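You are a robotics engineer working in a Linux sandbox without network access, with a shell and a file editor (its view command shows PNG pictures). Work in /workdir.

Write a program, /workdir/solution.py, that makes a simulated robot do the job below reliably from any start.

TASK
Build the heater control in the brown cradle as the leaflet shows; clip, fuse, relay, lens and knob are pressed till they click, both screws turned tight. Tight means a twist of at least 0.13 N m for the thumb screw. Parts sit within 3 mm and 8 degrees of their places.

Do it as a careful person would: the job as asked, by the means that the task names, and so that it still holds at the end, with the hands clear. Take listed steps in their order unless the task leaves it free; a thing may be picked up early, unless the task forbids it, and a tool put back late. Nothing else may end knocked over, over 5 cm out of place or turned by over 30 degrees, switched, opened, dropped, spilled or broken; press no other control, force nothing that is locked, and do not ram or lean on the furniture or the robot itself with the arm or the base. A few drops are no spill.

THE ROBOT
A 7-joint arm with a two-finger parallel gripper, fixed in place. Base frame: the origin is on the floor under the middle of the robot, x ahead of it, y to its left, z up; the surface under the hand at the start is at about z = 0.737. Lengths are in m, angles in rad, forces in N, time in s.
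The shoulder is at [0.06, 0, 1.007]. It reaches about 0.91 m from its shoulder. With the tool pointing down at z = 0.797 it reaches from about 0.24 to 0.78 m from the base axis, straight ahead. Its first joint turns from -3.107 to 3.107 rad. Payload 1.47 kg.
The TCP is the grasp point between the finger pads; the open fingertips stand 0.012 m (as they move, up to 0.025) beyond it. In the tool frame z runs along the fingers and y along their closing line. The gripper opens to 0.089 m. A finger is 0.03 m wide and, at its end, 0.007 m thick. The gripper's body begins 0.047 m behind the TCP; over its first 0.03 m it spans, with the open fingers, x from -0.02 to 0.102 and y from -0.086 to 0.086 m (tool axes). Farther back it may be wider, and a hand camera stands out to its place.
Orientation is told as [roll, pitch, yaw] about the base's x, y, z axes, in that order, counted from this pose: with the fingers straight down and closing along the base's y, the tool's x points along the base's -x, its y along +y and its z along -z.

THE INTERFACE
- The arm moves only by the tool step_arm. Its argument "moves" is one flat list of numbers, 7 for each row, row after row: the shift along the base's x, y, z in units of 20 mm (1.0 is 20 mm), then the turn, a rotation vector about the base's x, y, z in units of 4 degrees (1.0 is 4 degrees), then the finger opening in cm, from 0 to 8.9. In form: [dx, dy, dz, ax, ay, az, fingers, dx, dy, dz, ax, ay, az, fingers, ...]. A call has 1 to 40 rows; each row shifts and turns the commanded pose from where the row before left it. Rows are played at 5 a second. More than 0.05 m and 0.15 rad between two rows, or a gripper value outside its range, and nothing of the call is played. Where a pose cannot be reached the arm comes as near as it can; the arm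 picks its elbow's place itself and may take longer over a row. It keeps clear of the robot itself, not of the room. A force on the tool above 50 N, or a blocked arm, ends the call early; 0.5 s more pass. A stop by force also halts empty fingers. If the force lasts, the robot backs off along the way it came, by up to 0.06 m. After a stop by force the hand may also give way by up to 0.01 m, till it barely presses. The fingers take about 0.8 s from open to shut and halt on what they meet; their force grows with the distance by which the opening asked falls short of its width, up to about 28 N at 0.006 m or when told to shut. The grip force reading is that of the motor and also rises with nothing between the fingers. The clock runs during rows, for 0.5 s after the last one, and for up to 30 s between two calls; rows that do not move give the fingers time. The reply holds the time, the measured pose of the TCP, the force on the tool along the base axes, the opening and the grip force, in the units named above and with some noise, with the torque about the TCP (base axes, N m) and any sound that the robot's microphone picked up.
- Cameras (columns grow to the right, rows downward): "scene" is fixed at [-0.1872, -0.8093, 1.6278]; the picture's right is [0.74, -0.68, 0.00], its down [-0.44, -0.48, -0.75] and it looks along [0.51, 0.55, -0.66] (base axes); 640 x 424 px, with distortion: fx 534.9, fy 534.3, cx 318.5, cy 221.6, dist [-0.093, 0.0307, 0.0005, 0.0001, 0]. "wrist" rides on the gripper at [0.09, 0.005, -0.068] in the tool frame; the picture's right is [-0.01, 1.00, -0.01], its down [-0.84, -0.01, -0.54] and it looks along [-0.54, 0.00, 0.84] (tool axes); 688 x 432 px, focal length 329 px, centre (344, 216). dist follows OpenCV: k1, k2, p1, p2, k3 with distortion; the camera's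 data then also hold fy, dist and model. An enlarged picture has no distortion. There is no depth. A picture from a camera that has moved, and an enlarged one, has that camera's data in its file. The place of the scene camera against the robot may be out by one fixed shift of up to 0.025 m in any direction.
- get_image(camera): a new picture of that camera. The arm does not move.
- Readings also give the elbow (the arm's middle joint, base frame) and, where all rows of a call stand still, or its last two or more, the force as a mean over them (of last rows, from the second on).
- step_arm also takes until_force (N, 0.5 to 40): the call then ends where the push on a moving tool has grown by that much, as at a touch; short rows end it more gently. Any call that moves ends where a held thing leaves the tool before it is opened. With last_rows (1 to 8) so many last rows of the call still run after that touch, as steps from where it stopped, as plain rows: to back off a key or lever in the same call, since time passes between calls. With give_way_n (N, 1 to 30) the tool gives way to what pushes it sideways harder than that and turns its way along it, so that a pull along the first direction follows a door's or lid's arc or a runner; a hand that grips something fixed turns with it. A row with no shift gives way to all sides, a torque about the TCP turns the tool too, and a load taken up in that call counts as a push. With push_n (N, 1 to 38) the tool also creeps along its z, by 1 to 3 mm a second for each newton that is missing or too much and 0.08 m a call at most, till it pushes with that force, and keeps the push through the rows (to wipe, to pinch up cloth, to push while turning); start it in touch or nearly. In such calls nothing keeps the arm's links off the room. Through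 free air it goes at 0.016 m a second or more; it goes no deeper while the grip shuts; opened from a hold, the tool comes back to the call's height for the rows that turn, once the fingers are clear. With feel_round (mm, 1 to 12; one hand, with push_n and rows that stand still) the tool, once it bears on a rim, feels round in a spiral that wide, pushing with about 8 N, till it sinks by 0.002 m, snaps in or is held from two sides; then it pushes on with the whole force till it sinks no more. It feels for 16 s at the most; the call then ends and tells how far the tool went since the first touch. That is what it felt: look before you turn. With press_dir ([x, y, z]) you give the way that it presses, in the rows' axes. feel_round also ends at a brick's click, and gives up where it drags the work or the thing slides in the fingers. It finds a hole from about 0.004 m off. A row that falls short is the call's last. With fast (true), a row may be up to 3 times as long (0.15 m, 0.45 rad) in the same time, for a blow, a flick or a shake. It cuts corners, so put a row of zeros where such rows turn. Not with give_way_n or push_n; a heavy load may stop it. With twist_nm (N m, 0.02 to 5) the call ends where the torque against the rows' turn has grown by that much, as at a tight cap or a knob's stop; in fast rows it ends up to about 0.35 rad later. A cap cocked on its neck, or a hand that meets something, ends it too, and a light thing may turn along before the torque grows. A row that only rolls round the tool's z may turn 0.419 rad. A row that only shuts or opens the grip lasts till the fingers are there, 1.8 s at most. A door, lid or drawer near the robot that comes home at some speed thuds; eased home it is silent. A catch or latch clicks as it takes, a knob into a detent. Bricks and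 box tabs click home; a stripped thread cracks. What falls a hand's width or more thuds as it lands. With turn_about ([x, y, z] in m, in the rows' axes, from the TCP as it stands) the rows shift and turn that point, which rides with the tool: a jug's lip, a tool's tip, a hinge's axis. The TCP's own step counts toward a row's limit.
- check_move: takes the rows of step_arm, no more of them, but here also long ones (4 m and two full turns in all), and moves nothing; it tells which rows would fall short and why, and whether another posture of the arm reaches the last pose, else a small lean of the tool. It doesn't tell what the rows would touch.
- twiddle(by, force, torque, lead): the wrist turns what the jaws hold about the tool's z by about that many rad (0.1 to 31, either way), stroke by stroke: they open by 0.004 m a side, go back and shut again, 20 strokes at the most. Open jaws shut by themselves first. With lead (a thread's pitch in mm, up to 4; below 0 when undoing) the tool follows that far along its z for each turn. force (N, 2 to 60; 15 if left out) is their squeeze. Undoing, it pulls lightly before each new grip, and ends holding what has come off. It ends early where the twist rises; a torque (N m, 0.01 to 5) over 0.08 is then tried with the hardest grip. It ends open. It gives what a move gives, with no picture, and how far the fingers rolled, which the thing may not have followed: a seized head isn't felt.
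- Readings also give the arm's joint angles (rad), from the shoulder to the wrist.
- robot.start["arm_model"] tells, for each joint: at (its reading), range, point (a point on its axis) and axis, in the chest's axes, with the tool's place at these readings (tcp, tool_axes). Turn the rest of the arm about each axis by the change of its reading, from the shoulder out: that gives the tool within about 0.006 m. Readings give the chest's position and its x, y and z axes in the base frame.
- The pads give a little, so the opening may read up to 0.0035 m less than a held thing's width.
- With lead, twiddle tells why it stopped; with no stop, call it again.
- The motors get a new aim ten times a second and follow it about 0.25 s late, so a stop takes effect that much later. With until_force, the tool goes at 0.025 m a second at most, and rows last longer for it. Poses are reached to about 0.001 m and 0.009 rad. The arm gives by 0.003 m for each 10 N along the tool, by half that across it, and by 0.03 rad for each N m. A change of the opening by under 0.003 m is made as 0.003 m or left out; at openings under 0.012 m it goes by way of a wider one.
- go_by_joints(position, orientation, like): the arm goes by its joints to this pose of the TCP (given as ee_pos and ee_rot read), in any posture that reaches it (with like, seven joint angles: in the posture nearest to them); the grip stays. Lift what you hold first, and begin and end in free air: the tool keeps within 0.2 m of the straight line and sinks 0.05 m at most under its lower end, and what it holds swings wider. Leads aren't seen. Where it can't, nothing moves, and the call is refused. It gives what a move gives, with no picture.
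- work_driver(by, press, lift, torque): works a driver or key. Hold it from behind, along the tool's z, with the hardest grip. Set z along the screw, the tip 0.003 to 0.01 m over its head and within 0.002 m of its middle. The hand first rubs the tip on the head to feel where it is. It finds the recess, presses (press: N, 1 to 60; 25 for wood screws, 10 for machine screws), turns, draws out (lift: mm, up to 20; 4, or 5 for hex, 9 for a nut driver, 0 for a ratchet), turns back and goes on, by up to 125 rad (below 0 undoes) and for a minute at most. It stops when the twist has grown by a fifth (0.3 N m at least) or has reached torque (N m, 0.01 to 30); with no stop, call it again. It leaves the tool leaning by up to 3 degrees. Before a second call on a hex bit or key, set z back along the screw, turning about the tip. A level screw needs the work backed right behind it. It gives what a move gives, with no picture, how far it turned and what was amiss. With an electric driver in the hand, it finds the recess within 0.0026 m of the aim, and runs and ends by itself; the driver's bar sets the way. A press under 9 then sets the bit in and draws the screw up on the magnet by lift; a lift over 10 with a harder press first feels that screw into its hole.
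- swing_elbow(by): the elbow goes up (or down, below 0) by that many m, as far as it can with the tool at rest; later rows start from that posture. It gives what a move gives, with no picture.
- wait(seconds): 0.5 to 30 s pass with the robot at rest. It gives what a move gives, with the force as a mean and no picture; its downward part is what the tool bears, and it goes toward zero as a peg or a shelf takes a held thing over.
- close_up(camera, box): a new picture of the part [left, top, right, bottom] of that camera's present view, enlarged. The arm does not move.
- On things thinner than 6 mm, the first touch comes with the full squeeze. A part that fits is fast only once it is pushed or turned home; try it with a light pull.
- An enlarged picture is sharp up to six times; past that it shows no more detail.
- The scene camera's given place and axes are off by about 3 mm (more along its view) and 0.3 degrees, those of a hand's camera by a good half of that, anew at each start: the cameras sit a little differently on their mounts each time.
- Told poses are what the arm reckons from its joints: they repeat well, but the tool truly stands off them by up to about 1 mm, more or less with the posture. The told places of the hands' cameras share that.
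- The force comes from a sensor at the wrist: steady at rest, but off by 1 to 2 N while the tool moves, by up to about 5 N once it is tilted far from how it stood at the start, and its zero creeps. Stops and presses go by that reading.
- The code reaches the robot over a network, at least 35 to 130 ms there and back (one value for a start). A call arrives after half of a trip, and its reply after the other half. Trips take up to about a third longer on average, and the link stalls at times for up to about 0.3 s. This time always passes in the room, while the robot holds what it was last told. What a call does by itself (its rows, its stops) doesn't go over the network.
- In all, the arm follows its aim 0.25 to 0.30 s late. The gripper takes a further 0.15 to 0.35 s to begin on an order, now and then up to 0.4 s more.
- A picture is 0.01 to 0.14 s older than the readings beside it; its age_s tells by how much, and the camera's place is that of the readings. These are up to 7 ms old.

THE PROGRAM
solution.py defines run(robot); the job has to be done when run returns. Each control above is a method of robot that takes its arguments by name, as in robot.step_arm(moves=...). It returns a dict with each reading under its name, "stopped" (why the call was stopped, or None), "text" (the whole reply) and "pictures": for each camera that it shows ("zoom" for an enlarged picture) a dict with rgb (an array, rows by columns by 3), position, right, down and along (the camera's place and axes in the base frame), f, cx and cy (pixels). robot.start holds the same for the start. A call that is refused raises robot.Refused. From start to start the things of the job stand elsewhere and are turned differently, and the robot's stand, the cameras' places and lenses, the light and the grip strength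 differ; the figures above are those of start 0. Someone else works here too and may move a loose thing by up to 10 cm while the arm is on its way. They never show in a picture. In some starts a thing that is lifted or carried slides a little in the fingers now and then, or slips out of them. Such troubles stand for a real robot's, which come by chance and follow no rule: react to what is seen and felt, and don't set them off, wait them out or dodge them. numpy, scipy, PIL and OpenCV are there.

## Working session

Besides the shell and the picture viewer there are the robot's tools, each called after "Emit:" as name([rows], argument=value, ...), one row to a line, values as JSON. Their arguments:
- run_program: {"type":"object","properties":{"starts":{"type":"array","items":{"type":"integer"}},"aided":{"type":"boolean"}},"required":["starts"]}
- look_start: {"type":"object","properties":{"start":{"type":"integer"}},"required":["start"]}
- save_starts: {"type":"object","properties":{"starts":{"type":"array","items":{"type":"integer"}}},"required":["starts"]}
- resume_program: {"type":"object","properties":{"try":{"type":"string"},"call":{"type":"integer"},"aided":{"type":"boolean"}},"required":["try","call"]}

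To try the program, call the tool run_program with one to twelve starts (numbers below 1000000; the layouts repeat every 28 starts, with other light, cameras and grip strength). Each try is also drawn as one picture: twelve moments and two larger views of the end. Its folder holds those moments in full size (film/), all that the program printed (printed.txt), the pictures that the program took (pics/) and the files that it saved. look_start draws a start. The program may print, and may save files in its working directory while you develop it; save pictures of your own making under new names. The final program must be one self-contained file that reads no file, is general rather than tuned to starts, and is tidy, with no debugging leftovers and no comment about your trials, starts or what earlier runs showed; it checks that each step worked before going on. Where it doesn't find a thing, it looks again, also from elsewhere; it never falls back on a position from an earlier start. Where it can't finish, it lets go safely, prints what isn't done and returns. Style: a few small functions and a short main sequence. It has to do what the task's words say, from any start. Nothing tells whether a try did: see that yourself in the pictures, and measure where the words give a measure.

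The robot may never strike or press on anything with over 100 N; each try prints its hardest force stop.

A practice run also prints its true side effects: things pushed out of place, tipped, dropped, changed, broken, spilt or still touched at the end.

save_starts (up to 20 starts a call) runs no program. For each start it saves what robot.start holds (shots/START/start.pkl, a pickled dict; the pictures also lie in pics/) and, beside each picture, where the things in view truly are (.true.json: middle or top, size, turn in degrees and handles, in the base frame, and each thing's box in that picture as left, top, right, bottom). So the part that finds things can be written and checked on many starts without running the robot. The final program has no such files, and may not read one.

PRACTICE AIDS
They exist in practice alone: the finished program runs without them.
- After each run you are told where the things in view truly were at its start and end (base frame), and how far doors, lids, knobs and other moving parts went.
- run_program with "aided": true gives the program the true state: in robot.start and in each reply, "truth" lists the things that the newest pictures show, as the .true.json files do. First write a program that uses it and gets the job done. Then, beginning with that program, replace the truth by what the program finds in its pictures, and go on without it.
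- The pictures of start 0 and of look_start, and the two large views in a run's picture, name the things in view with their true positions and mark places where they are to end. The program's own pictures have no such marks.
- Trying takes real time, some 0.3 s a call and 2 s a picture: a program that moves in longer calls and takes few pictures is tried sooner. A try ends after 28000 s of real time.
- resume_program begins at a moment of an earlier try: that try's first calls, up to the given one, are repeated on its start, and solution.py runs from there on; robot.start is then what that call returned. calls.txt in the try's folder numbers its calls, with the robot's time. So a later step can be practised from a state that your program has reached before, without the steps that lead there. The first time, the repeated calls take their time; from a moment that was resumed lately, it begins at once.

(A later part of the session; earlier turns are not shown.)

```bash
cd /workdir/dev && cat src/c_vision.py src/d_arm.py
```

```text
# ---------------------------------------------------------------- fitting shapes to pictures

class View:
    """A picture, the pose of its camera, and the (shape, pose) pairs that may hide things in it."""

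    def __init__(self, picture, pose, screens=()):
        self.rgb = picture["rgb"]
        self.focal, self.centre = picture["f"], np.array([picture["cx"], picture["cy"]]) - 0.5
        self.size = np.array(self.rgb.shape[1::-1])
        self.pose, self.screens = pose, list(screens)
        self.tone = np.log(self.rgb.astype(np.float32) + 25)
        self.blurs = {}

    @property
    def eye(self):
        return self.pose[:3, 3]

    def blurred(self, sigma):
        sigma = round(2 * sigma) / 2
        if sigma not in self.blurs:
            self.blurs[sigma] = cv2.GaussianBlur(self.tone, (0, 0), sigma)
        return self.blurs[sigma]

    def pixels(self, local):
        return self.focal * local[..., :2] / np.maximum(local[..., 2:], 1) + self.centre

    def project(self, points):
        return self.pixels(apply(inverse(self.pose), points))

    def rays(self, pixels):
        flat = (np.asarray(pixels, float) - self.centre) / self.focal
        return flat @ self.pose[:3, :2].T + self.pose[:3, 2]

    def on_level(self, pixels, height):
        rays = self.rays(pixels)
        return self.eye + rays * (height - self.eye[2]) / np.minimum(rays[..., 2:], -1e-3)

    def frames(self, pixels, margin=3):
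        return np.all((pixels > margin) & (pixels < self.size - 1 - margin), axis=-1)

    def sees(self, points):
        seen = self.frames(self.project(points))
        for shape, pose in self.screens:
            back = inverse(pose)
            seen &= ~shape.hides(apply(back, self.eye), apply(back, points), 1.5)
        return seen

    def contour(self, shape, pose):
        """The visible edge points of a shape, with their pixels, normals there and weights."""
        points, tangents, weights = shape.contour(apply(inverse(pose), self.eye))
        placed = apply(pose, points)
        pixels = self.project(placed)
        along = (self.project(apply(pose, points + 0.1 * tangents)) - pixels) * 10
        foreshortening = length(along) * length(placed - self.eye) / self.focal
        seen = self.sees(placed) & (foreshortening > 0.2)
        normals = unit(along) @ [[0, 1], [-1, 0]]
        return points[seen], pixels[seen], normals[seen], (weights * np.minimum(foreshortening, 1))[seen]

    def silhouette(self, shape, pose):
        return filled([self.project(apply(pose, solid.corners)) for solid in shape.solids], self.size)

    def zoom(self, point):
        """Pixels per mm at a point."""
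        return self.focal / max(apply(inverse(self.pose), point)[2], 1)


def sample(image, pixels):
    grid = np.asarray(pixels, np.float32)
    return cv2.remap(image, grid, None, cv2.INTER_LINEAR, borderMode=cv2.BORDER_REPLICATE)


def filled(outlines, size):
    """A mask of the convex hulls of several sets of pixels."""
    mask = np.zeros(size[::-1], np.uint8)
    for pixels in outlines:
        cv2.fillConvexPoly(mask, cv2.convexHull(np.int32(np.clip(pixels, -8000, 8000) * 4)), 1, shift=2)
    return mask


def disc(radius):
    return cv2.getStructuringElement(cv2.MORPH_ELLIPSE, (2 * round(radius) + 1,) * 2)


def nearest_edges(view, pixels, normals, reach):
    """How many pixels along each normal the picture has an edge, and how distinct it is (0 to 1)."""
    step = max(0.7, reach / 10)
    image = view.blurred(max(1.0, step))
    offsets = np.arange(-12, 13) * step
    lines = pixels[:, None] + offsets[:, None] * normals[:, None]
    aside = 2 * step * (normals @ [[0, 1], [-1, 0]])[:, None]
    left, middle, right = (sample(image, lines + k * aside) for k in (-1, 0, 1))
    across = length(np.gradient(left + middle + right, axis=1)) / 3 * max(1.0, step) / step
    strength = np.maximum(across - length(right - left) / 4, 0)
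    peak = (across[:, 1:-1] >= across[:, :-2]) & (across[:, 1:-1] > across[:, 2:])
    distinct = peak * (strength ** 2 / (strength ** 2 + 0.02 ** 2))[:, 1:-1]
    merit = distinct * strength[:, 1:-1] ** 0.3 * np.exp(-(offsets[1:-1] / reach) ** 2)
    rows, best = np.arange(len(pixels)), merit.argmax(1)
    before, at, after = (across[rows, best + k] for k in range(3))
    fraction = np.clip((before - after) / (2 * (before - 2 * at + after) - 1e-9), -0.5, 0.5)
    return offsets[best + 1] + fraction * step, distinct[rows, best]


def fit(views, shape, arrange, spread, reaches):
    """The parameters for which arrange(parameters), a pose for each view, lays the shape on the
    pictures' edges. `spread` is how far each parameter is expected to be from zero."""
    values, stiffness = np.zeros(len(spread)), 1 / np.square(spread)
    for reach in reaches:
        poses = arrange(values)
        varied = [arrange(values + 1e-3 * step) for step in np.eye(len(values))]
        rows = [edge_equations(view, shape, poses[i], [other[i] for other in varied], reach)
                for i, view in enumerate(views)]
        weights, gaps, slopes = np.split(np.vstack(rows), [1, 2], axis=1)
        change = np.zeros(len(values))
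        for attempt in range(6):
            softness = reach / (3 if attempt else 1)
            trust = 15 * weights / (1 + ((gaps - slopes @ change[:, None]) / softness) ** 2) ** 1.5
            change = np.linalg.solve(slopes.T @ (trust * slopes) + np.diag(stiffness),
                                     slopes.T @ (trust * gaps)[:, 0] - stiffness * values)
        values += change
    return values


def edge_equations(view, shape, pose, varied, reach):
    """For each contour point: its weight, its gap to the picture's edge, and how parameters move it."""
    points, pixels, normals, weights = view.contour(shape, pose)
    if not len(points):
        return np.zeros((0, 2 + len(varied)))
    zoom = view.zoom(apply(pose, points.mean(0)))
    gaps, distinct = nearest_edges(view, pixels, normals, max(2.0, reach * zoom))
    slopes = [dot(view.project(apply(other, points)) - pixels, normals) / zoom / 1e-3 for other in varied]
    return np.column_stack([weights * distinct, gaps / zoom, *slopes])


def refine(views, shape, pose, spread=(3, 3, 1, 0.2, 0.2, 8), reaches=(2, 1.5, 1, 0.6, 0.4), axes=np.eye(4)):
    """The pose that suits the pictures best; `spread` is in mm and degrees along `axes`."""
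    pivot = shift(*(apply(pose, shape.middle) - axes[:3, 3])) @ axes
    step = fit(views, shape, lambda s: [nudged(pose, s, pivot)] * len(views), spread, reaches)
    return nudged(pose, step, pivot)


def support(views, shape, pose):
    """The length of contour that lies on edges in the pictures, and the length that is in view."""
    found = total = 0.0
    for view in views:
        points, pixels, normals, weights = view.contour(shape, pose)
        if len(points):
            tolerance = 0.8 + 0.25 * view.zoom(apply(pose, points.mean(0)))
            gaps, distinct = nearest_edges(view, pixels, normals, 1.5 * tolerance)
            glaring = sample(view.rgb, [pixels - 3 * normals, pixels + 3 * normals]).mean(2).min(0) > 228
            weights = weights * np.where(glaring, 0.25, 1)
            found += (weights * distinct) @ np.exp(-(gaps / tolerance) ** 4)
            total += weights.sum()
    return found, total


def agreement(views, shape, pose):
    found, total = support(views, shape, pose)
    return found / (total + 3)


# ---------------------------------------------------------------- the hand and the arm

class Trouble(Exception):
    """Something did not go as planned; the step can be tried again."""


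DOWN = np.diag([-1.0, 1, -1, 1])


def hand_turn(facing, lean=0.0):
    """The tool's orientation with its camera facing that way; a positive lean lifts the camera."""
    return turn(facing * Z) @ turn(lean * Y) @ DOWN


def facing_and_lean(pose):
    return heading(pose[:3, 1]) - 90, np.degrees(np.arctan2(pose[2, 0], -pose[2, 2]))


def fingertip(opening):
    """How far the fingertips stand beyond the TCP; the fingers swing on links of 55 mm."""
    return np.sqrt(55 ** 2 - (opening / 2 - 9) ** 2) - 29.85


@functools.lru_cache(maxsize=32)
def finger_screen(opening):
    """A generous outline of the fingers, for what they hide from the camera."""
    tip = fingertip(opening)
    return Shape([box(width, outer - inner, (tip - back, tip - front), at=(0, side * (opening + inner + outer) / 2))
                  for side in (-1, 1)
                  for width, inner, outer, front, back in ((29.6, -0.1, 2, 0.6, 42), (32.4, 1.7, 7.6, -0.4, 42),
                                                           (18, 7, 15, 10, 42), (32, 2, 18, 39, 60),
                                                           (32, 2, 36, 48, 80))])


def camera_pose(picture):
    pose = shift(*(1000 * np.asarray(picture["position"])))
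    axes = np.column_stack([picture["right"], picture["down"], picture["along"]])
    pose[:3, :3] = Rotation.from_matrix(axes).as_matrix()
    return pose


def blend(start, goal, share):
    return shift(*(share * (goal - start)[:3, 3])) @ start @ turn(share * rotation_vector(inverse(start) @ goal))


def between(start, goal, pace=30.0):
    """Rows along the straight way from one pose to another, at most `pace` mm apart."""
    count = int(max(length((goal - start)[:3, 3]) / pace, angle(start, goal) / 8)) + 1
    return [blend(start, goal, row / count) for row in range(1, count + 1)]


class Arm:
    def __init__(self, robot):
        self.robot, self.clicked = robot, False
        self.note(robot.start)
        self.aim, self.opening = self.pose, self.width
        self.shoulder = 1000 * np.add(robot.start["chest position"], robot.start["arm_model"]["point"][1])
        picture = self.call("get_image", camera="wrist")["pictures"]["wrist"]
        self.lens = View(picture, inverse(self.pose) @ camera_pose(picture))
        self.correction = np.eye(4)

    def note(self, reply):
        self.pose = shift(*(1000 * np.asarray(reply["ee_pos"])))
        self.pose[:3, :3] = Rotation.from_euler("xyz", reply["ee_rot"]).as_matrix() @ DOWN[:3, :3]
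        self.force, self.elbow = np.array(reply["ft_force"]), 1000 * np.array(reply["elbow"])
        self.joints = np.array(reply["joint angles"])  #DEV
        self.width = float(np.clip(1000 * reply["grip_width"], 0, 89))

    def call(self, name, **arguments):
        try:
            reply = getattr(self.robot, name)(**arguments)
        except self.robot.Refused as refusal:
            raise Trouble(f"{name} was refused: {refusal}") from refusal
        if "ee_pos" in reply:
            self.note(reply)
        self.clicked |= "click" in reply["text"] or "snap" in reply["text"]
        return reply

    def rows(self, poses):
        return [float(value) for a, b in zip([self.aim, *poses], poses)
                for value in (*((b - a)[:3, 3] / 20), *(rotation_vector(b @ inverse(a)) / 4), self.opening / 10)]

    def follow(self, poses, **options):
        """Plays the poses as rows; returns why the arm stopped short, or None."""
        for first in range(0, len(poses), 40):
            batch = poses[first:first + 40]
            reply = self.call("step_arm", moves=self.rows(batch), **options)
            stopped = reply["stopped"] or ("out of reach" if "out of reach" in reply["text"] else None)
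            if stopped:
                self.aim = self.aim_after_stop(batch) if "row's line" in stopped else self.pose
                return stopped
            self.aim = self.aim_at_rest(batch[-1])
        return None

    def aim_at_rest(self, asked):
        """The robot's own aim is not told; while nothing pushes the tool, it lies near the tool."""
        miss = length((asked - self.pose)[:3, 3])
        return blend(asked, self.pose, np.clip(miss - 0.5, 0.4, 1)) if length(self.force) < 6 else asked

    def aim_after_stop(self, batch):
        line = [pose for a, b in zip([self.aim, *batch], batch) for pose in between(a, b, 0.25)]
        return min(line, key=lambda pose: length((pose - self.pose)[:3, 3]))

    def move(self, goal, pace=30.0, **options):
        return self.follow(between(self.aim, goal, pace), **options)

    def rise(self, height, pace=10.0, **options):
        return self.move(shift(z=height) @ self.aim, pace, **options)

    def touch_down(self, depth):
        """Lowers the hand, by that much at most, till it bears lightly on what is under it."""
        lowest, free = self.aim[2, 3] - depth, self.force[2]
        self.rise(-depth, 1, until_force=3)
        while self.force[2] < free + 2 and self.aim[2, 3] > lowest:
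            self.rise(-1)

    def correct_camera(self, correction):
        self.correction, self.lens.pose = self.correction @ correction, self.lens.pose @ correction

    def set_fingers(self, opening):
        self.opening = float(np.clip(opening, 0, 89))
        self.follow([self.aim] * 2)

    def twiddle(self, radians):
        """Turns a thumb screw in, to well over what counts as tight at most; returns why it stopped early."""
        reply = self.call("twiddle", by=radians, lead=0.7, torque=0.17, force=15)
        self.aim, self.opening = self.pose, self.width
        log(' twiddle', self.pose[:3, 3], self.force, self.width, reply['text'].split('fingers rolled')[1].replace('\n', ' ')[:250], reply['stopped'])  #DEV
        return reply["text"].partition("stopped:")[2]

    def raise_elbow(self):
        if abs((self.elbow - self.shoulder) @ unit(np.cross(Z, self.posture(self.pose)[0]))) > 70:
            self.call("swing_elbow", by=0.3)

    def posture(self, pose):
        """With the elbow up: the wrist's place from the shoulder, and the last two joints' angles."""
        axis = pose[:3, 2]
        behind = pose[:3, 3] - 247 * axis - self.shoulder
        forearm = unit(behind)
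        for _ in range(4):
            aside = unit(forearm - (forearm @ axis) * axis)
            wrist = behind - 76 * aside
            stretch, ahead = length(wrist), unit(wrist)
            drop = np.arccos(min(1, (351 ** 2 + stretch ** 2 - 298 ** 2) / (2 * 351 * stretch))) + 0.222
            forearm = np.cos(drop) * ahead - np.sin(drop) * unit(Z - ahead[2] * ahead)
        over = unit(np.cross(forearm, axis)) @ unit(np.cross(Z, wrist)) < -0.3
        bend = np.degrees(np.arccos(forearm @ axis)) * (-1 if over else 1)
        return wrist, bend, heading(aside @ pose[:3, :2] * (1, -1))

    def wrist_turn(self, pose):
        return self.posture(pose)[2]

    def reaches(self, pose, slack=0.0):
        wrist, bend, twist = self.posture(pose)
        return (length(wrist) < 632 + slack and length(wrist[:2]) > 130 - slack
                and 24 - slack < bend < 140 + slack and abs(twist) < 158 + slack)

    def sweep(self, start, goal):
        """Rows from one pose to another that turn the hand the way its last joint allows."""
        (facing, lean), (last_facing, last_lean) = facing_and_lean(start), facing_and_lean(goal)
        (wrist, _, twist), (last_wrist, _, last_twist) = self.posture(start), self.posture(goal)
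        spin = wrap(heading(last_wrist) - heading(wrist)) - last_twist + twist
        spin += wrap(last_facing - facing - spin)
        way = goal[:3, 3] - start[:3, 3]
        count = int(max(length(way) / 35, np.hypot(spin, last_lean - lean) / 7.5)) + 1
        poses = [shift(*(start[:3, 3] + t * way)) @ hand_turn(facing + t * spin, lean + t * (last_lean - lean))
                 for t in np.arange(1, count) / count]
        return [pose for a, b in zip([start, *poses], [*poses, goal]) for pose in between(a, b, 36)]

    def view(self, point=None, radius=None):
        """A picture from the wrist; enlarged to `radius` mm round a point if one is given."""
        if point is None:
            picture = self.call("get_image", camera="wrist")["pictures"]["wrist"]
        else:
            local, size = apply(inverse(self.pose), point), self.lens.size
            half = size / 2 * np.clip(2 * radius * self.lens.zoom(local) / size[1], 1 / 6, 0.99)
            middle = np.clip(self.lens.project(local), half + 0.01, size - half - 0.01)
            frame = [float(value) for value in (*(middle - half), *(middle + half))]
            picture = self.call("close_up", camera="wrist", box=frame)["pictures"]["zoom"]
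        return View(picture, camera_pose(picture) @ self.correction,
                    [(finger_screen(round(2 * self.width) / 2), self.pose)])

    def viewpoint(self, point, facing, lean, slant, distance):
        """The pose from which the camera sees a point along a ray `slant` degrees off the vertical."""
        eye = point + distance * apply(turn(facing * Z) @ turn(-slant * Y), Z)
        return shift(*eye) @ hand_turn(facing, lean) @ shift(*-self.lens.eye)
```

```bash
cd /workdir/dev && cat src/e_bench.py src/f_setup.py
```

```text
# ---------------------------------------------------------------- the bench and ways over it

CELL = 0.5


@dataclass(eq=False)
class Thing:
    name: str
    shape: Shape
    pose: np.ndarray
    fixed: bool = False         # a fixture, or a part that has been fitted
    read: bool = False          # it has been looked at from several sides

    @property
    def kind(self):
        return KINDS[self.name]

    @property
    def middle(self):
        return apply(self.pose, self.shape.middle)

    @property
    def corners(self):
        return apply(self.pose, self.shape.corners)

    def hits(self, eye, rays):
        """The heights at which rays from `eye` meet it."""
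        back = inverse(self.pose)
        return eye[2] + rays[:, 2] * self.shape.depths(apply(back, eye), rays @ back[:3, :3].T).min(0)


@functools.lru_cache(maxsize=64)
def relief_patch(thing, pose_key):
    """The first cell that a thing covers, and its height over that and the following cells."""
    low, high = np.floor(thing.corners.min(0) / CELL), np.ceil(thing.corners.max(0) / CELL) + 1
    cells, eye = CELL * grid(np.arange(low[0], high[0]), np.arange(low[1], high[1]), low[2]), thing.middle + 1e6 * Z
    heights = [thing.hits(eye, batch - eye) for batch in np.array_split(cells.reshape(-1, 3), 1 + cells.size // 30000)]
    return np.int32(low[:2]), np.concatenate(heights).reshape(cells.shape[:2])


class Relief:
    """A map of heights over the bench."""

    def __init__(self, level, things):
        patches = [relief_patch(thing, thing.pose.tobytes()) for thing in things]
        self.first = np.min([first for first, _ in patches], 0) - 1
        self.heights = np.full(np.max([first + patch.shape for first, patch in patches], 0) + 1 - self.first,
                               level, np.float32)
        for first, patch in patches:
            i, j = first - self.first
            window = self.heights[i:i + patch.shape[0], j:j + patch.shape[1]]
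            np.maximum(window, patch, out=window)

    def under(self, points):
        cells = np.rint(points[..., :2] / CELL).astype(int) - self.first
        return self.heights.flat[np.ravel_multi_index(cells.T, self.heights.shape, mode="clip").T]

    def lift(self, points, pose):
        """By how much the points at this pose must rise to be clear of everything."""
        placed = apply(pose, points)
        return (self.under(placed) - placed[:, 2]).max()


def block_points(x, y, z, pitch):
    """Points on those faces of a piece of the hand that can face down while the jaws are level."""
    points = grid(*(np.linspace(a, b, int((b - a) / pitch) + 2) for a, b in (x, y, z)))
    return np.vstack([face.reshape(-1, 3) for face in (points[0], points[-1], points[:, :, -1])])


@functools.lru_cache(maxsize=256)
def hand_points(closed, opened, margin, lens):
    """The room that the hand takes between two openings, with a margin round the fingers."""
    tip, outer, (x, y, z) = max(fingertip(closed), fingertip(opened)) + min(margin, 1.2), opened / 2 + margin, lens
    finger = np.vstack([block_points((-15 - margin, 15 + margin), (closed / 2 - 1.4, outer + 7), (tip - 42, tip), 2),
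                        block_points((-8 - margin, 8 + margin), (outer + 7, outer + 14), (tip - 42, tip - 11), 3),
                        block_points((-18 - margin, 18 + margin), (closed / 2, outer + 34), (-50, tip - 41), 5),
                        block_points((-30, 30), (0, max(outer + 48, 60)), (-75, -40), 8),
                        block_points((-44, 44), (0, 60), (-150, -70), 12),
                        block_points((-54, 54), (0, 60), (-300, -140), 14),
                        block_points((-60, x), (0, 24), (-125, -79), 10)])
    return np.vstack([finger, finger * (1, -1, 1), block_points((x - 24, x + 40), (y - 30, y + 30), (z - 45, z + 18), 8)])


class Bench:
    """What is known of the things on the bench; its frame is the cradle's."""
    AREA = (-497, 497), (-207, 430)

    def __init__(self, arm, frame, scale):
        self.arm, self.scale = arm, scale
        self.shapes = {name: Shape(kind.solids, scale) for name, kind in KINDS.items()}
        self.things = [Thing("cradle", Shape(CRADLE, scale), frame, fixed=True)]
        self.held, self.grip, self.in_hand = None, None, np.eye(4)
        self.last_seen = {}
        self.seat, self.work = STEPS[0], None       # the step in hand, and a picture of the work before it

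    @property
    def frame(self):
        return self.things[0].pose

    @property
    def level(self):
        return self.frame[2, 3]

    def lacks(self, name):
        """How many things of a kind are not yet known to be in their places."""
        return max(1, sum(seat.name == name for seat in STEPS)) - sum(thing.fixed for thing in self.named(name))

    def named(self, name):
        return [thing for thing in self.things if thing.name == name]

    def loose(self, name=None):
        return [thing for thing in self.things if not thing.fixed and name in (None, thing.name)]

    def forget(self, thing):
        self.things.remove(thing)
        self.last_seen[thing.name] = np.array([*thing.middle[:2], self.level])

    def height(self, thing):
        return thing.corners[:, 2].min() - self.level

    def seat_pose(self, seat):
        return self.frame @ shift(*(self.scale * (seat.place + 6 * Z))) @ turn(seat.yaw * Z)

    def rack_poses(self, name):
        return [rack.pose @ shift(*(self.scale * np.array(place)))
                for rack in self.named("rack") for place in RACK_PLACES.get(name, ())]

    def relief(self, *without):
        return Relief(self.level, [thing for thing in self.things if thing not in (self.held, *without)])

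    def screened(self, view, thing):
        """The view, with those other things as screens that may hide some of this one."""
        view, sight = copy.copy(view), unit(thing.middle - view.eye)
        view.screens = view.screens + [
            (other.shape, other.pose) for other in self.things if other is not thing
            and length(np.cross(apply(other.pose, other.shape.edges[:, :3]) - view.eye, sight)).min()
            < thing.shape.radius + min(other.shape.radius / 3, 30)]
        return view

    def hand(self, closed, opened, margin):
        return hand_points(round(closed, 1), round(opened, 1), margin, tuple(self.arm.lens.eye))

    def load(self):
        """The room that the hand needs on its way, with what it holds."""
        points = self.hand(0, max(self.arm.width, self.arm.opening), 6)
        return np.vstack([points, apply(self.in_hand, self.held.shape.room(5))]) if self.held else points


def arched(bench, relief, stops):
    """Rows through the stops that go straight up first, over everything, and straight down at last."""
    load = bench.load()
    path = [stops[0], *(pose for a, b in zip(stops, stops[1:]) for pose in bench.arm.sweep(a, b))]
    needs = [max(relief.lift(load, pose) + 12 for pose in between(a, b, 8)) for a, b in zip(path[:1] + path, path)]
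    heights = [pose[2, 3] + max(0, *needs[i:i + 2]) for i, pose in enumerate(path)]
    heights = np.minimum(np.maximum.accumulate(heights), np.maximum.accumulate(heights[::-1])[::-1])
    path = [shift(z=height - pose[2, 3]) @ pose for pose, height in zip(path, heights)]
    path = [stops[0], path[0], *path, path[-1], stops[-1]]
    return [pose for a, b in zip(path, path[1:]) for pose in between(a, b, 45)]


def travel(bench, goal):
    """Takes the hand to a pose, by a detour toward the robot if the straight way is barred."""
    arm, relief = bench.arm, bench.relief()

    def drawn_in(pose, radius):
        outward = (pose[:3, 3] - arm.shoulder) * (1, 1, 0)
        place = pose[:3, 3] - unit(outward) * max(0, length(outward) - radius)
        return shift(*place) @ hand_turn(facing_and_lean(pose)[0])

    ways = []
    for radius in (1000, 660, 560, 460):
        rows = arched(bench, relief, [arm.aim, drawn_in(arm.aim, radius), drawn_in(goal, radius), goal]
                      if radius < 1000 else [arm.aim, goal])
        ways.append((sum(not arm.reaches(pose, 6) for pose in rows), len(ways), rows))
        if ways[-1][0] == 0:
            break
    stopped = arm.follow(min(ways)[2])
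    if stopped:
        raise Trouble(f"the arm stopped on its way ({stopped})")
    arm.raise_elbow()


def effort(arm, goal):
    """About how many rows it takes to get to a pose."""
    return length((goal - arm.aim)[:3, 3]) / 30 + abs(arm.wrist_turn(goal) - arm.wrist_turn(arm.aim)) / 7


def vantage(bench, point, distance, slant, facings=range(0, 360, 20)):
    """The handiest pose from which the camera sees a point from about that distance and slant, or None."""
    arm, relief, load = bench.arm, bench.relief(), bench.load()
    options = [(arm.viewpoint(point, facing, lean, slant + more, distance), abs(more) / 3 + abs(lean + slant + more - 28) / 3)
               for facing in facings for more in (0, 14, -14) for lean in (28 - slant - more, 14 - slant - more)]
    for pose, _ in sorted(options, key=lambda option: option[1] + effort(arm, option[0]) / 3):
        eye = apply(pose, arm.lens.eye)
        if arm.reaches(pose, -5) and relief.lift(load, pose) < -12 \
                and bench.named("leaflet")[0].hits(eye, (point - eye)[None])[0] < point[2]:
            return pose
    return None


# ---------------------------------------------------------------- getting to know the bench

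BENCH_HEIGHT = 740.0


def brown_boards(view):
    """Rough poses, scaled to size, of the reddish patches that could be the cradle."""
    tone = view.blurred(1.0)
    for redness in (0.1, 0.2, 0.0, 0.3):
        mask = cv2.morphologyEx(np.uint8(tone[..., 0] - tone[..., 1] > redness), cv2.MORPH_OPEN, disc(3))
        for outline in cv2.findContours(mask, cv2.RETR_EXTERNAL, cv2.CHAIN_APPROX_SIMPLE)[0]:
            middle, sides, slant = cv2.minAreaRect(np.float32(view.on_level(outline[:, 0], BENCH_HEIGHT + 12)[:, :2]))
            if 190 < max(sides) < 300 and 65 < min(sides) < 130:
                for yaw in (0, 180) if sides[0] > sides[1] else (90, 270):
                    yield shift(*middle, BENCH_HEIGHT) @ turn((slant + yaw) * Z) @ scaled(max(sides) / 233)


def cradle_in(view):
    """The cradle's pose, scaled to its size, if the picture shows it with its white dot."""
    shape = Shape(CRADLE)
    dot_and_rim = shape.solids[1].corners.mean(0) + [[0 * Y, 20 * Y]]
    for rough in brown_boards(view):
        def arrange(values):
            return [rough @ shift(*values[:2]) @ turn(values[2] * Z) @ scaled(1 + values[3] / 100)]

        pose, = arrange(fit([view], shape, arrange, (10, 10, 5, 5), (10, 8, 6, 4, 3, 2)))
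        white, brown = sample(view.tone[..., 2], view.project(apply(pose, dot_and_rim)))[0]
        if agreement([view], shape, pose) > 0.55 and white > brown + 0.4:
            return pose
    return None


def find_cradle(arm):
    """Looks down from high up, farther and farther to either side, till the cradle shows."""
    arm.opening = 20.0
    arm.rise(max(0, BENCH_HEIGHT + 370 - arm.aim[2, 3]), 30)
    twist = 110 * np.sign(arm.wrist_turn(arm.aim))
    for distance, azimuth in itertools.product((500, 380), (0, 20, 40, 60, -20, -40, 90, -70)):
        place = arm.shoulder + distance * apply(turn(azimuth * Z), X)
        goal = shift(*place[:2], BENCH_HEIGHT + 370) @ hand_turn(azimuth + 180 - twist, 22)
        arm.follow([*arm.sweep(arm.aim, goal), goal])
        arm.raise_elbow()
        pose = cradle_in(arm.view())
        if pose is not None:
            yield pose


def cradle_views(arm, rough):
    """Steep and slanting pictures of both ends of the cradle, from three sides each."""
    for end, twists in ((-70, (60, 180, 300)), (70, (300, 180, 60))):
        point = apply(rough, (end, 0, 12))
        for facing in heading(point - arm.shoulder) + np.array(twists):
            for goal in (arm.viewpoint(point, facing, 20, 8, 200), shift(*(point + 90 * Z)) @ hand_turn(facing)):
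                above = shift(z=max(0, arm.aim[2, 3] - goal[2, 3])) @ goal
                arm.follow([*arm.sweep(arm.aim, above), *between(above, goal), goal])
                arm.raise_elbow()
                yield arm.view(point, 60)


def calibrate(arm, rough):
    """Measures the cradle, the kit's scale and the camera's true place on the hand; None if they don't fit."""
    views, shape = list(cradle_views(arm, rough)), Shape(CRADLE)

    def cradle(values):
        return nudged(rough, values, shift(*rough[:3, 3])) @ scaled(1 + values[6] / 100)

    def correction(values):
        return shift(*values[7:10]) @ turn(values[10:])

    def arrange(values):
        return [view.pose @ inverse(view.pose @ correction(values)) @ cradle(values) for view in views]

    values = fit(views, shape, arrange, (10, 10, 10, 0.1, 0.1, 5, 4, 2, 2, 3, 0.1, 0.1, 0.1),
                 (10, 8, 6, 4, 3, 2, 1.5, 1, 0.6, 0.4, 0.3))
    quality = [agreement([view], shape, pose) for view, pose in zip(views, arrange(values))]
    log('cal', values, np.array(quality))  #DEV
    if np.median(quality) < 0.55:
        return None
    arm.correct_camera(correction(values))
    pose = cradle(values)
    return Bench(arm, shift(*pose[:3, 3]) @ turn(heading(pose[:3, 0]) * Z), length(pose[:3, 0]))


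def leaflet_in(bench, view):
    """The leaflet, placed by the edge on which it stands."""
    cells = grid(range(-450, 450, 2), range(60, 500, 2), 0)[:, :, 0]
    tone = sample(view.tone[..., 0], view.project(apply(bench.frame, cells)))
    bright = np.uint8(tone > (np.median(tone[:, :40]) + np.percentile(tone, 92)) / 2)
    card = cv2.morphologyEx(cv2.morphologyEx(bright, cv2.MORPH_CLOSE, disc(3)), cv2.MORPH_OPEN, disc(2))
    outline = max(cv2.findContours(card, cv2.RETR_EXTERNAL, cv2.CHAIN_APPROX_NONE)[0], key=cv2.contourArea)
    points = cells[outline[:, 0, 1], outline[:, 0, 0]]

    def front(yaw, depth):
        turned = apply(turn(-yaw * Z), points)
        return turned[turned[:, 1] < np.percentile(turned[:, 1], 6) + depth]

    yaw = max(np.arange(-45, 45, 0.5), key=lambda yaw: len(front(yaw, 2.5)))
    edge = front(yaw, 8)
    left, right = edge[:, 0].min(), edge[:, 0].max()
    pose = bench.frame @ turn(yaw * Z) @ shift((left + right) / 2, np.median(edge[:, 1]))
    return Thing("leaflet", Shape(LEAFLET, (right - left) / 400), pose, fixed=True)


def find_leaflet(bench):
    """Adds the leaflet to the bench, so that the hand keeps clear of it."""
    arm = bench.arm
    arm.opening = 20.0
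    arm.rise(bench.level + 370 - arm.aim[2, 3], 40)
    for twist in (50, -50, 0):
        goal = shift(*apply(bench.frame, (0, 0, 370))) @ hand_turn(heading(-bench.frame[:3, 1]) + twist, 42)
        with contextlib.suppress(Trouble):
            travel(bench, goal)
        leaflet = leaflet_in(bench, arm.view())
        if 330 < 2 * leaflet.shape.high[0] < 540:
            bench.things.append(leaflet)
            return
    raise Trouble("the leaflet is not to be seen")


def feel_level(bench):
    """Touches the bench at a clear spot by the cradle, and corrects all heights, the camera's too."""
    arm, relief = bench.arm, bench.relief()
    for spot in sorted(grid(range(-200, 201, 40), range(-160, 121, 40), fingertip(0)).reshape(-1, 3), key=length):
        place = apply(bench.frame, spot)
        tool = shift(*place) @ hand_turn(heading(arm.shoulder - place))
        if arm.reaches(tool, -5) and relief.lift(bench.hand(0, 0, 10), tool) < 2:
            arm.set_fingers(0)
            travel(bench, shift(z=8) @ tool)
            arm.touch_down(14)
            error = shift(z=(arm.pose - tool)[2, 3])
            log('level', spot, error[2, 3], arm.force)  #DEV
            if abs(error[2, 3]) < 4:
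                arm.correct_camera(inverse(error @ arm.lens.pose) @ arm.lens.pose)
                for thing in bench.things:
                    thing.pose = error @ thing.pose
                return


def meet_bench(arm):
    for rough in find_cradle(arm):
        bench = calibrate(arm, rough)
        if bench:
            find_leaflet(bench)
            return bench
        arm.rise(240, 30)
    raise Trouble("the cradle is not to be seen")
```

```bash
cd /workdir/dev && cat src/g_search.py
```

```text
# ---------------------------------------------------------------- finding the loose parts

def ground_heights(bench, view, without=()):
    """For each pixel, how high over the bench a loose part would lie there; -1 where that is not to be seen."""
    area = apply(inverse(view.pose) @ bench.frame, grid(*(np.linspace(*span, 15) for span in bench.AREA), 0))
    heights = filled([view.pixels(area[area[..., 2] > 40])], view.size) - np.float32(1)
    for thing in sorted(set(bench.things) - set(without), key=lambda thing: thing.middle[2]):
        mask = view.silhouette(thing.shape, thing.pose)
        if mask.any():
            fringe = 6 if thing.name == "leaflet" else 1
            heights[cv2.dilate(mask, disc(1.5 + fringe * min(view.zoom(thing.middle), 8))) > 0] = -1
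            if thing.fixed and thing.name in ("cradle", "rack", "chassis", "cover"):
                hits = thing.hits(view.eye, view.rays(np.argwhere(mask)[:, ::-1]))
                heights[mask > 0] = np.round(np.maximum(hits - bench.level, -1), 1)
    for shape, pose in view.screens:
        heights[cv2.dilate(view.silhouette(shape, pose), disc(4)) > 0] = -1
    return heights


def unlikeness(tone, ground):
    """How much a tone differs from the ground's; shade and sheen count for little."""
    gap, shade = tone - ground, 1 - 20 * np.exp(-ground)
    light = dot(gap, shade) / dot(shade, shade)
    return np.max([length(gap - light[..., None] * shade) / 0.09, light / 0.45, -light / 0.9], 0)


def contrast(view, heights):
    """How much each pixel stands out from the ground round it; over 1 it shows something else."""
    tone, result = view.blurred(1.0), np.full(heights.shape, np.nan, np.float32)
    coarse = tone[2::4, 2::4]
    levels, counts = np.unique(heights[heights >= 0], return_counts=True)
    for level in levels[counts > 300]:
        region = cv2.erode(np.uint8(heights == level), disc(2 if level else 0)) > 0
        if region[2::4, 2::4].sum() > 10:
            ground = typical = np.median(tone[region], 0)
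            for sigma in (16, 8, 8):
                weight = np.float32(region[2::4, 2::4] & (unlikeness(coarse, ground) < 0.8))
                ground = typical + cv2.GaussianBlur((coarse - typical) * weight[..., None], (0, 0), sigma) \
                    / (cv2.GaussianBlur(weight, (0, 0), sigma)[..., None] + 1e-3)
            result[region] = unlikeness(tone[region], cv2.resize(ground, tuple(view.size))[region])
    return result


class Patch:
    """Pixels that show something unknown on one of some levels; `plain` are those that show bare ground."""

    def __init__(self, view, mask, plain, levels):
        pixels = np.argwhere(mask)[:, ::-1]
        self.mask, self.plain, self.levels = mask, plain, levels
        self.places = [view.on_level(pixels.mean(0), level) for level in levels]
        self.zoom = view.zoom(self.places[0])
        self.area, self.radius = len(pixels) / self.zoom ** 2, length(pixels - pixels.mean(0)).max() / self.zoom

    def halves(self, view):
        """The patch parted in two by colour and place, as it may show two things that touch."""
        pixels, tone = np.argwhere(self.mask), view.blurred(1.0)[self.mask]
        traits = np.column_stack([tone - 0.7 * tone.mean(1, keepdims=True), 0.15 * pixels / pixels.std(0).max()])
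        traits -= traits.mean(0)
        sides = np.zeros(self.mask.shape)
        sides[self.mask] = traits @ np.linalg.svd(traits, full_matrices=False)[2][0]
        masks = [cv2.morphologyEx(np.uint8(side), cv2.MORPH_OPEN, disc(self.zoom)) > 0 for side in (sides > 0, sides < 0)]
        return [Patch(view, mask, self.plain, self.levels) for mask in masks if mask.sum() > 60 * self.zoom ** 2]


def patches(bench, view):
    """The unknown things that a picture shows, largest first; small ones only if they show whole."""
    heights = ground_heights(bench, view)
    standing_out = contrast(view, heights)
    mask = cv2.morphologyEx(np.uint8(standing_out > 1), cv2.MORPH_OPEN, disc(1))
    gap = disc(2 + 2 * view.focal / (view.eye[2] - bench.level))
    count, labels = cv2.connectedComponents(cv2.morphologyEx(mask, cv2.MORPH_CLOSE, gap) & ~(standing_out < 0.6))
    border = cv2.dilate(np.pad(view.silhouette(*view.screens[0])[1:-1, 1:-1], 1, constant_values=1), disc(6))
    plain, found = standing_out < 0.8, []
    for label in range(1, count):
        inside = labels == label
        around = heights[(cv2.dilate(np.uint8(inside), gap) > 0) & (standing_out >= 0)]
        levels, shares = np.unique(np.append(around, 0), return_counts=True)
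        patch = Patch(view, inside, plain, bench.level + levels[np.argsort(-shares)[:3]])
        if patch.area > (7000 if border[inside].any() else 18) and patch.zoom > 0.6:
            found.append(patch)
    return sorted(found, key=lambda patch: -patch.area)


def outline_matches(bench, view, patch):
    """For each kind of part, way of lying and turn: how well its silhouette covers the patch, and where."""
    middle, half, play = view.project(patch.places[0]), 40, 18
    ratio = 24 / (patch.zoom * max(patch.radius, 12))
    evidence = cv2.GaussianBlur(np.float32(np.where(patch.mask, 1, -1 * patch.plain)), (0, 0), 0.4 / ratio)
    window = sample(evidence, middle + grid(*[range(-half - play, half + play)] * 2)[..., ::-1] / ratio) - 0.1
    for place, name in itertools.product(patch.places, filter(bench.lacks, KINDS)):
        shape = bench.shapes[name]
        for up in KINDS[name].ups if 0.25 * patch.radius < shape.radius < 1.5 * patch.radius + 14 else ():
            rest = shape.lying(tipped(up, Z))
            foot = [*view.on_level(middle, place[2] + apply(rest, shape.middle)[2])[:2], place[2]]
            for yaw in range(0, 360 // (KINDS[name].alike if abs(up[2]) == 1 else 1), 4 if shape.radius > 50 else 15):
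                pose = shift(*foot) @ turn(yaw * Z) @ rest
                local = inverse(view.pose) @ pose
                stencil = filled([(view.pixels(apply(local, solid.corners)) - middle) * ratio + half
                                  for solid in shape.solids], (2 * half, 2 * half))
                _, cover, _, at = cv2.minMaxLoc(cv2.matchTemplate(window, np.float32(stencil), cv2.TM_CCORR))
                way = view.on_level(middle + (np.array(at) - play) / ratio, place[2]) - place
                yield cover / (stencil.sum() + patch.area * (patch.zoom * ratio) ** 2), Thing(name, shape, shift(*way) @ pose)


def colour_match(view, thing, ground):
    """How much of a thing shows in the colours that it should have, from 0 to 1."""
    pixels = np.argwhere(view.silhouette(thing.shape, thing.pose))[:, ::-1]
    pixels, back = pixels[::1 + len(pixels) // 200], inverse(thing.pose)
    rays = view.rays(pixels)
    depths = thing.shape.depths(apply(back, view.eye), rays @ back[:3, :3].T)
    seen = np.isfinite(depths.min(0)) & view.sees(view.eye + rays * np.minimum(depths.min(0), 1e4)[:, None])
    solids = depths.argmin(0)[seen]
    if not len(solids):
        return 0.0
    red, green, blue = view.blurred(1.0)[pixels[seen, 1], pixels[seen, 0]].T
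    shown = np.column_stack([red - green, green - blue, (red + green + blue) / 3 - ground])
    limits = np.array([COLOURS[solid.colour] for solid in thing.shape.solids])[solids]
    excess = np.maximum(limits[:, 0] - shown, shown - limits[:, 1]).max(1)
    return np.average(np.clip(1 - excess / 0.15, 0, 1), weights=np.bincount(solids)[solids] ** -0.4)


def guesses(bench, view, patch, ground):
    """The likeliest parts and poses for a patch, no two of them nearly the same."""
    chosen = [Thing(name, bench.shapes[name], pose) for name in filter(bench.lacks, KINDS) for pose in bench.rack_poses(name)]
    chosen += [Thing(name, bench.shapes[name], shift(z=proud) @ bench.seat_pose(bench.seat))
               for name in [bench.seat.name] for proud in (0, 3, 6) if bench.shapes[name].radius < 50]
    chosen = [thing for thing in chosen if (view.silhouette(thing.shape, thing.pose) & patch.mask).any()]
    matches, relief, tried = sorted(outline_matches(bench, view, patch), key=lambda match: -match[0]), bench.relief(), {}
    for cover, thing in matches:
        turns = tried.setdefault((thing.name, *thing.pose[2].round(2)), [])
        if cover > 0.5 * matches[0][0] and len(turns) < 4 and all(angle(old, thing.pose) > 25 for old in turns):
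            turns.append(thing.pose)
            if abs(relief.lift(thing.shape.hull(-3), thing.pose) + 1) < 4 and colour_match(view, thing, ground) > 0.4:
                chosen.append(thing)
    return chosen


def explained(view, thing, energy):
    """The share of the edges' energy that lies on a thing's contour."""
    _, pixels, normals, _ = view.contour(thing.shape, thing.pose)
    zoom, near = view.zoom(thing.middle), np.zeros(energy.shape, np.uint8)
    along = normals @ [[0, 1], [-1, 0]] * 1.4 * zoom
    cv2.polylines(near, np.int32(4 * np.stack([pixels - along, pixels + along], 1)), False, 1, round(2 + zoom / 2), shift=2)
    return energy[near > 0].sum() / (energy.sum() + 1e-9)


def identify(bench, view, patch, least=0.48):
    """The part that a patch shows, or None if none is rated at least that well."""
    ground = np.median(view.tone[patch.plain][::7].mean(1))
    energy = np.square(np.gradient(view.blurred(1.0), axis=(0, 1))).sum((0, 3)) ** 2
    energy, rated = energy / (energy + 0.05 ** 4) * cv2.dilate(np.uint8(patch.mask), disc(2)), [(least, None)]
    for thing in guesses(bench, view, patch, ground):
        clear, rough = bench.screened(view, thing), max(1.6, thing.shape.radius / 12)
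        reaches = np.geomspace(rough, 0.6, 4 + int(rough / 2))
        thing.pose = refine([clear], thing.shape, thing.pose, (3, 3, 0.3, 0.2, 0.2, 10), reaches)
        outline = view.silhouette(thing.shape, thing.pose) > 0
        overlap = (outline & patch.mask).sum() / np.maximum(patch.mask, outline * (0.3 + 0.7 * patch.plain)).sum()
        edges = agreement([clear], thing.shape, thing.pose)
        usual = thing.pose[2, :3] @ thing.kind.ups[0] > 0.9
        if edges > 0.35 and overlap > 0.2:
            score = (edges + overlap + explained(clear, thing, energy)) / 3 * colour_match(clear, thing, ground)
            rated.append((score + 0.03 * usual, thing))
            thing.note = np.array([score, edges, overlap, colour_match(clear, thing, ground)])  #DEV
    log('identify', view.number, round(patch.area), *[f'{t.name} {t.pose[2, :3].round()} {t.pose[2, 3] - bench.level:.0f} {t.note}' for _, t in sorted(rated, key=lambda r: -r[0])[:2] if t])  #DEV
    return max(rated, key=lambda entry: entry[0])[1]


def rest_on_bench(bench, thing):
    thing.pose = levelled(thing.kind, thing.pose)
    thing.pose = shift(z=-bench.height(thing)) @ thing.pose


def enter(bench, thing):
    """Lists a newly seen thing; if that makes one too many of its kind, the nearest has moved here."""
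    others = bench.loose(thing.name)
    thing.fixed = thing.name == "rack"
    if thing.fixed or bench.height(thing) < 3:
        rest_on_bench(bench, thing)
    if len(others) >= bench.lacks(thing.name):
        bench.forget(min(others, key=lambda other: length(other.middle - thing.middle)))
    bench.things.append(thing)


def enter_all(bench, view):
    """Lists and returns the parts that a picture shows and that were not known."""
    known = list(bench.things)
    for _ in range(3):
        before = list(bench.things)
        for patch in patches(bench, view):
            whole = identify(bench, view, patch)
            parted = (identify(bench, view, half, 0.58) for half in patch.halves(view))
            for thing in [whole] if whole else filter(None, parted):
                enter(bench, thing)
        if bench.things == before:
            break
    return [thing for thing in bench.things if thing not in known]


def still_there(bench, view, thing):
    """Whether a part shows at or near its pose, which is then brought up to date."""
    view = bench.screened(view, thing)
    thing.pose = refine([view], thing.shape, thing.pose, (2, 2, 0.3, 1, 1, 4), (3, 2, 1.5, 1, 0.6, 0.4))
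    ground = np.median(view.tone.mean(2))
    log(' there', thing.name, view.number, agreement([view], thing.shape, thing.pose), colour_match(view, thing, ground))  #DEV
    return agreement([view], thing.shape, thing.pose) + 0.2 * colour_match(view, thing, ground) > 0.55


def forget_pushed(bench, view):
    """Strikes off the loose parts that should show in a picture and don't; tells whether there were any."""
    pushed = [thing for thing in bench.loose()
              if view.sees(thing.corners).all() and not still_there(bench, view, thing)]
    for thing in pushed:
        bench.forget(thing)
    return bool(pushed)


def inspect(bench):
    """Brings the list of things up to date with what the camera sees from here."""
    wide, tried = bench.arm.view(), []
    plain = contrast(wide, ground_heights(bench, wide, bench.loose())) < 0.8
    for thing in bench.loose():
        outline = wide.silhouette(thing.shape, thing.pose) > 0
        if wide.sees(thing.corners).all() and plain[outline].mean() > (0.75 if thing.shape.radius < 50 else 0.2):
            log('gone', thing.name, wide.number)  #DEV
            bench.forget(thing)
    for _ in range(30):
        fresh = [patch for patch in patches(bench, wide) if all(length(patch.places[0] - old) > 3 for old in tried)]
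        if not fresh or len(bench.things) == len(STEPS) + 3:
            return
        tried.append(fresh[0].places[0])
        view = bench.arm.view(tried[-1], fresh[0].radius + 25)
        if not enter_all(bench, view) and forget_pushed(bench, view):
            enter_all(bench, view)


def measure_rack(bench, rack):
    """Fits the rack to pictures from several sides, as its holes have to be hit."""
    views = []
    for facing in (0, 120, 240):
        pose = vantage(bench, rack.middle, 230, 14, range(facing, facing + 100, 20))
        if pose is not None:
            travel(bench, pose)
            views.append(bench.screened(bench.arm.view(rack.middle, rack.shape.radius), rack))
    poses = [refine(views, rack.shape, rack.pose @ turn(yaw * Z), (8, 8, 0.02, 0.02, 0.02, 5), (8, 6, 4, 3, 2, 1, 0.6))
             for yaw in (0, 180)]
    rack.pose, rack.read = max(poses, key=lambda pose: agreement(views, rack.shape, pose)), True
    log('rack', views[0].number, [round(agreement(views, rack.shape, pose), 2) for pose in poses], (inverse(bench.frame) @ rack.pose)[:3, 3] / bench.scale, rotation_vector(inverse(bench.frame) @ rack.pose))  #DEV
    if agreement(views, rack.shape, rack.pose) < 0.45:
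        bench.forget(rack)


def survey(bench, found, first=()):
    """Looks over the bench, again and from other places if need be, till found() holds."""
    round_trip = [(-340, 230), (-340, -40), (0, -20), (340, -40), (340, 230)]
    closer = [(x, y) for y in (150, -120) for x in np.sign(y) * np.linspace(400, -400, 5)] + [(-330, 330), (330, 330)]
    places = [(point, 230, 0) for point in first]
    places += [(apply(bench.frame, (*place, 0)), distance, slant)
               for distance, slant, tour in ((340, 0, round_trip), (260, 0, closer), (260, 30, closer)) for place in tour]
    for place in places:
        pose = None if found() else vantage(bench, *place)
        if pose is not None:
            bench.arm.opening = 20.0
            travel(bench, pose)
            inspect(bench)
            for rack in bench.named("rack"):
                if not rack.read:
                    measure_rack(bench, rack)


def picture_work(bench):
    """A picture of the cradle from over its middle, from the same pose each time."""
    middle, facings = apply(bench.frame, 20 * Z), heading(-bench.frame[:3, 1]) + np.array([0, -30, 30])
    bench.arm.opening = 89.0
    poses = (vantage(bench, middle, distance, 0, facings) for distance in (260, 220, 180))
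    travel(bench, bench.work.screens[0][1] if bench.work else next(pose for pose in poses if pose is not None))
    return bench.arm.view(middle, 100)


def fallen_on_work(bench):
    """Points on the outline of a small part that has come to lie in the cradle during this step, or None."""
    now, (x, y, _) = picture_work(bench), bench.things[0].shape.high
    cells = apply(bench.frame, grid(np.arange(-x, x, CELL), np.arange(-y, y, CELL), 20)[:, :, 0])
    change = np.subtract(*(sample(view.blurred(1.0), view.project(cells)) for view in (now, bench.work)))
    change = length(change - np.median(change, (0, 1)))
    mask = cv2.morphologyEx(np.uint8(change > 0.45), cv2.MORPH_OPEN, disc(2))
    outlines = cv2.findContours(cv2.morphologyEx(mask, cv2.MORPH_CLOSE, disc(5)), cv2.RETR_EXTERNAL, cv2.CHAIN_APPROX_NONE)[0]
    outline = max(outlines, key=cv2.contourArea, default=None)
    log('fallen', bench.work.number, now.number, *[cv2.contourArea(o) * CELL ** 2 for o in outlines]); DEV['change'] = change  #DEV
    if outline is None or not 50 < cv2.contourArea(outline) * CELL ** 2 < 1600:
        return None
    points = cells[outline[:, 0, 1], outline[:, 0, 0]]
    return now.on_level(now.project(points), np.median(bench.relief().under(points)) + 8)


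def box_poses(thing):
    """All the poses in which a plain box would fill the same room."""
    size, middle = thing.shape.high - thing.shape.low, shift(*thing.shape.middle)
    turns = [turn(vector).round() for vector in Rotation.create_group("O").as_rotvec(degrees=True)]
    return [thing.pose @ middle @ other @ inverse(middle) for other in turns
            if np.allclose(np.abs(apply(other, size)), size)]


def read_pointer(view, knob):
    """Turns the knob's pose about its axis so that its white line lies on the one in the picture."""
    cells = grid(*[np.linspace(-0.8, 0.8, 161) * knob.shape.high[0]] * 2, knob.shape.high[2])[:, :, 0]
    top = sample(view.blurred(1.0).mean(2), view.project(apply(knob.pose, cells)))
    thin = cv2.morphologyEx(top, cv2.MORPH_TOPHAT, disc(11)) * (length(cells[..., :2]) < 0.8 * knob.shape.high[0])
    labels = cv2.connectedComponents(np.uint8(thin > thin.max() / 3))[1]
    line = cells[labels == 1 + np.bincount(labels.ravel(), thin.ravel(), 2)[1:].argmax(), :2]
    if len(line) < 100:
        raise Trouble("the knob's pointer is not to be seen")
    _, spread, (along, _) = np.linalg.svd(line - line.mean(0), full_matrices=False)
    outward = along @ unit(line.mean(0))
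    log(' pointer', view.number, len(line), spread, outward, wrap(heading(along * outward) - 90))  #DEV
    if spread[0] < 2.5 * spread[1] or abs(outward) < 0.9:
        raise Trouble("the knob's pointer is not to be seen")
    knob.pose = knob.pose @ turn((heading(along * outward) - 90) * Z)


def read_holes(view, cover):
    """Turns the cover's pose end for end if the spindle's hole shows at its other end."""
    hole = cover.shape.solids[0].holes[3].corners.mean(0)
    poses = cover.pose, cover.pose @ turn(180 * Z)
    tones = sample(view.blurred(1.5 * view.zoom(cover.middle)), [[view.project(apply(pose, hole)) for pose in poses]])
    log(' holes', tones[0].mean(1))  #DEV
    cover.pose, cover.read = poses[tones[0].mean(1).argmin()], True


def examine(bench, thing):
    """Looks at a loose part from near by; returns the part as it is now."""
    pose = vantage(bench, thing.middle, 170 + thing.shape.radius, 14)
    if pose is not None:
        travel(bench, pose)
    bench.forget(thing)
    view = bench.arm.view(thing.middle, thing.shape.radius + 22)
    seen = [other for other in enter_all(bench, view) if other.name == thing.name]
    same = min(seen, key=lambda other: length(other.middle - thing.middle), default=thing)
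    if not seen:
        if not still_there(bench, view, thing):
            raise Trouble(f"the {thing.name} is not where it was")
        enter(bench, thing)
    elif thing.read and length(same.middle - thing.middle) < 10:
        same.pose = min(box_poses(same), key=lambda pose: angle(pose, thing.pose))
        same.read = angle(same.pose, thing.pose) < 25
    if same.name == "knob" and upright(same):
        read_pointer(view, same)
    if same.name == "cover" and bench.height(same) < 3:
        read_holes(view, same)
    return same


def busyness(view, shape, pose, normal):
    """How much the middle of one face of a box varies in the picture; 0 if that face does not show."""
    half = (shape.high - shape.low) / 2
    spans = [[way * reach] if way else np.arange(1.8 - reach, reach - 1.8, 0.3) for way, reach in zip(normal, half)]
    points = apply(pose, shape.middle + grid(*spans).squeeze())
    if unit(view.eye - points[0, 0]) @ pose[:3, :3] @ normal < 0.15:
        return 0.0
    tone = sample(view.blurred(1.0), view.project(points))
    return length(tone - cv2.GaussianBlur(tone, (0, 0), 6)).mean()


def read_marks(bench, thing):
    """Tells the faces of a plain box apart by their marks; False if the camera cannot get round it."""
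    diagonal = heading(max(thing.pose[:3, :3].T, key=lambda axis: length(axis[:2]))) + 45
    poses = [vantage(bench, thing.middle, 170, 36, diagonal + quarter + np.array([0, -12, 12]))
             for quarter in (0, 90, 180, 270)]
    pairs = [(a, b) for a, b in zip(poses, poses[2:] + poses[:2]) if a is not None and b is not None]
    if not pairs:
        return False
    views = []
    for pose in min(pairs, key=lambda pair: effort(bench.arm, pair[0])):
        travel(bench, pose)
        views.append(bench.screened(bench.arm.view(thing.middle, thing.shape.radius + 4), thing))
    thing.pose = refine(views, thing.shape, thing.pose)
    if min(agreement([view], thing.shape, thing.pose) for view in views) < 0.4:
        raise Trouble(f"the {thing.name} has moved")
    log('marks', thing.name, views[0].number, *[f'{n}: {100 * max(busyness(view, thing.shape, thing.pose, n) for view in views):.1f}' for n in (X, -X, Y, -Y, Z, -Z)])  #DEV
    thing.pose = max(box_poses(thing), key=lambda pose: sum(
        max(busyness(view, thing.shape, pose, mark) for view in views) for mark in thing.kind.marks))
    thing.read = True
    return True
```

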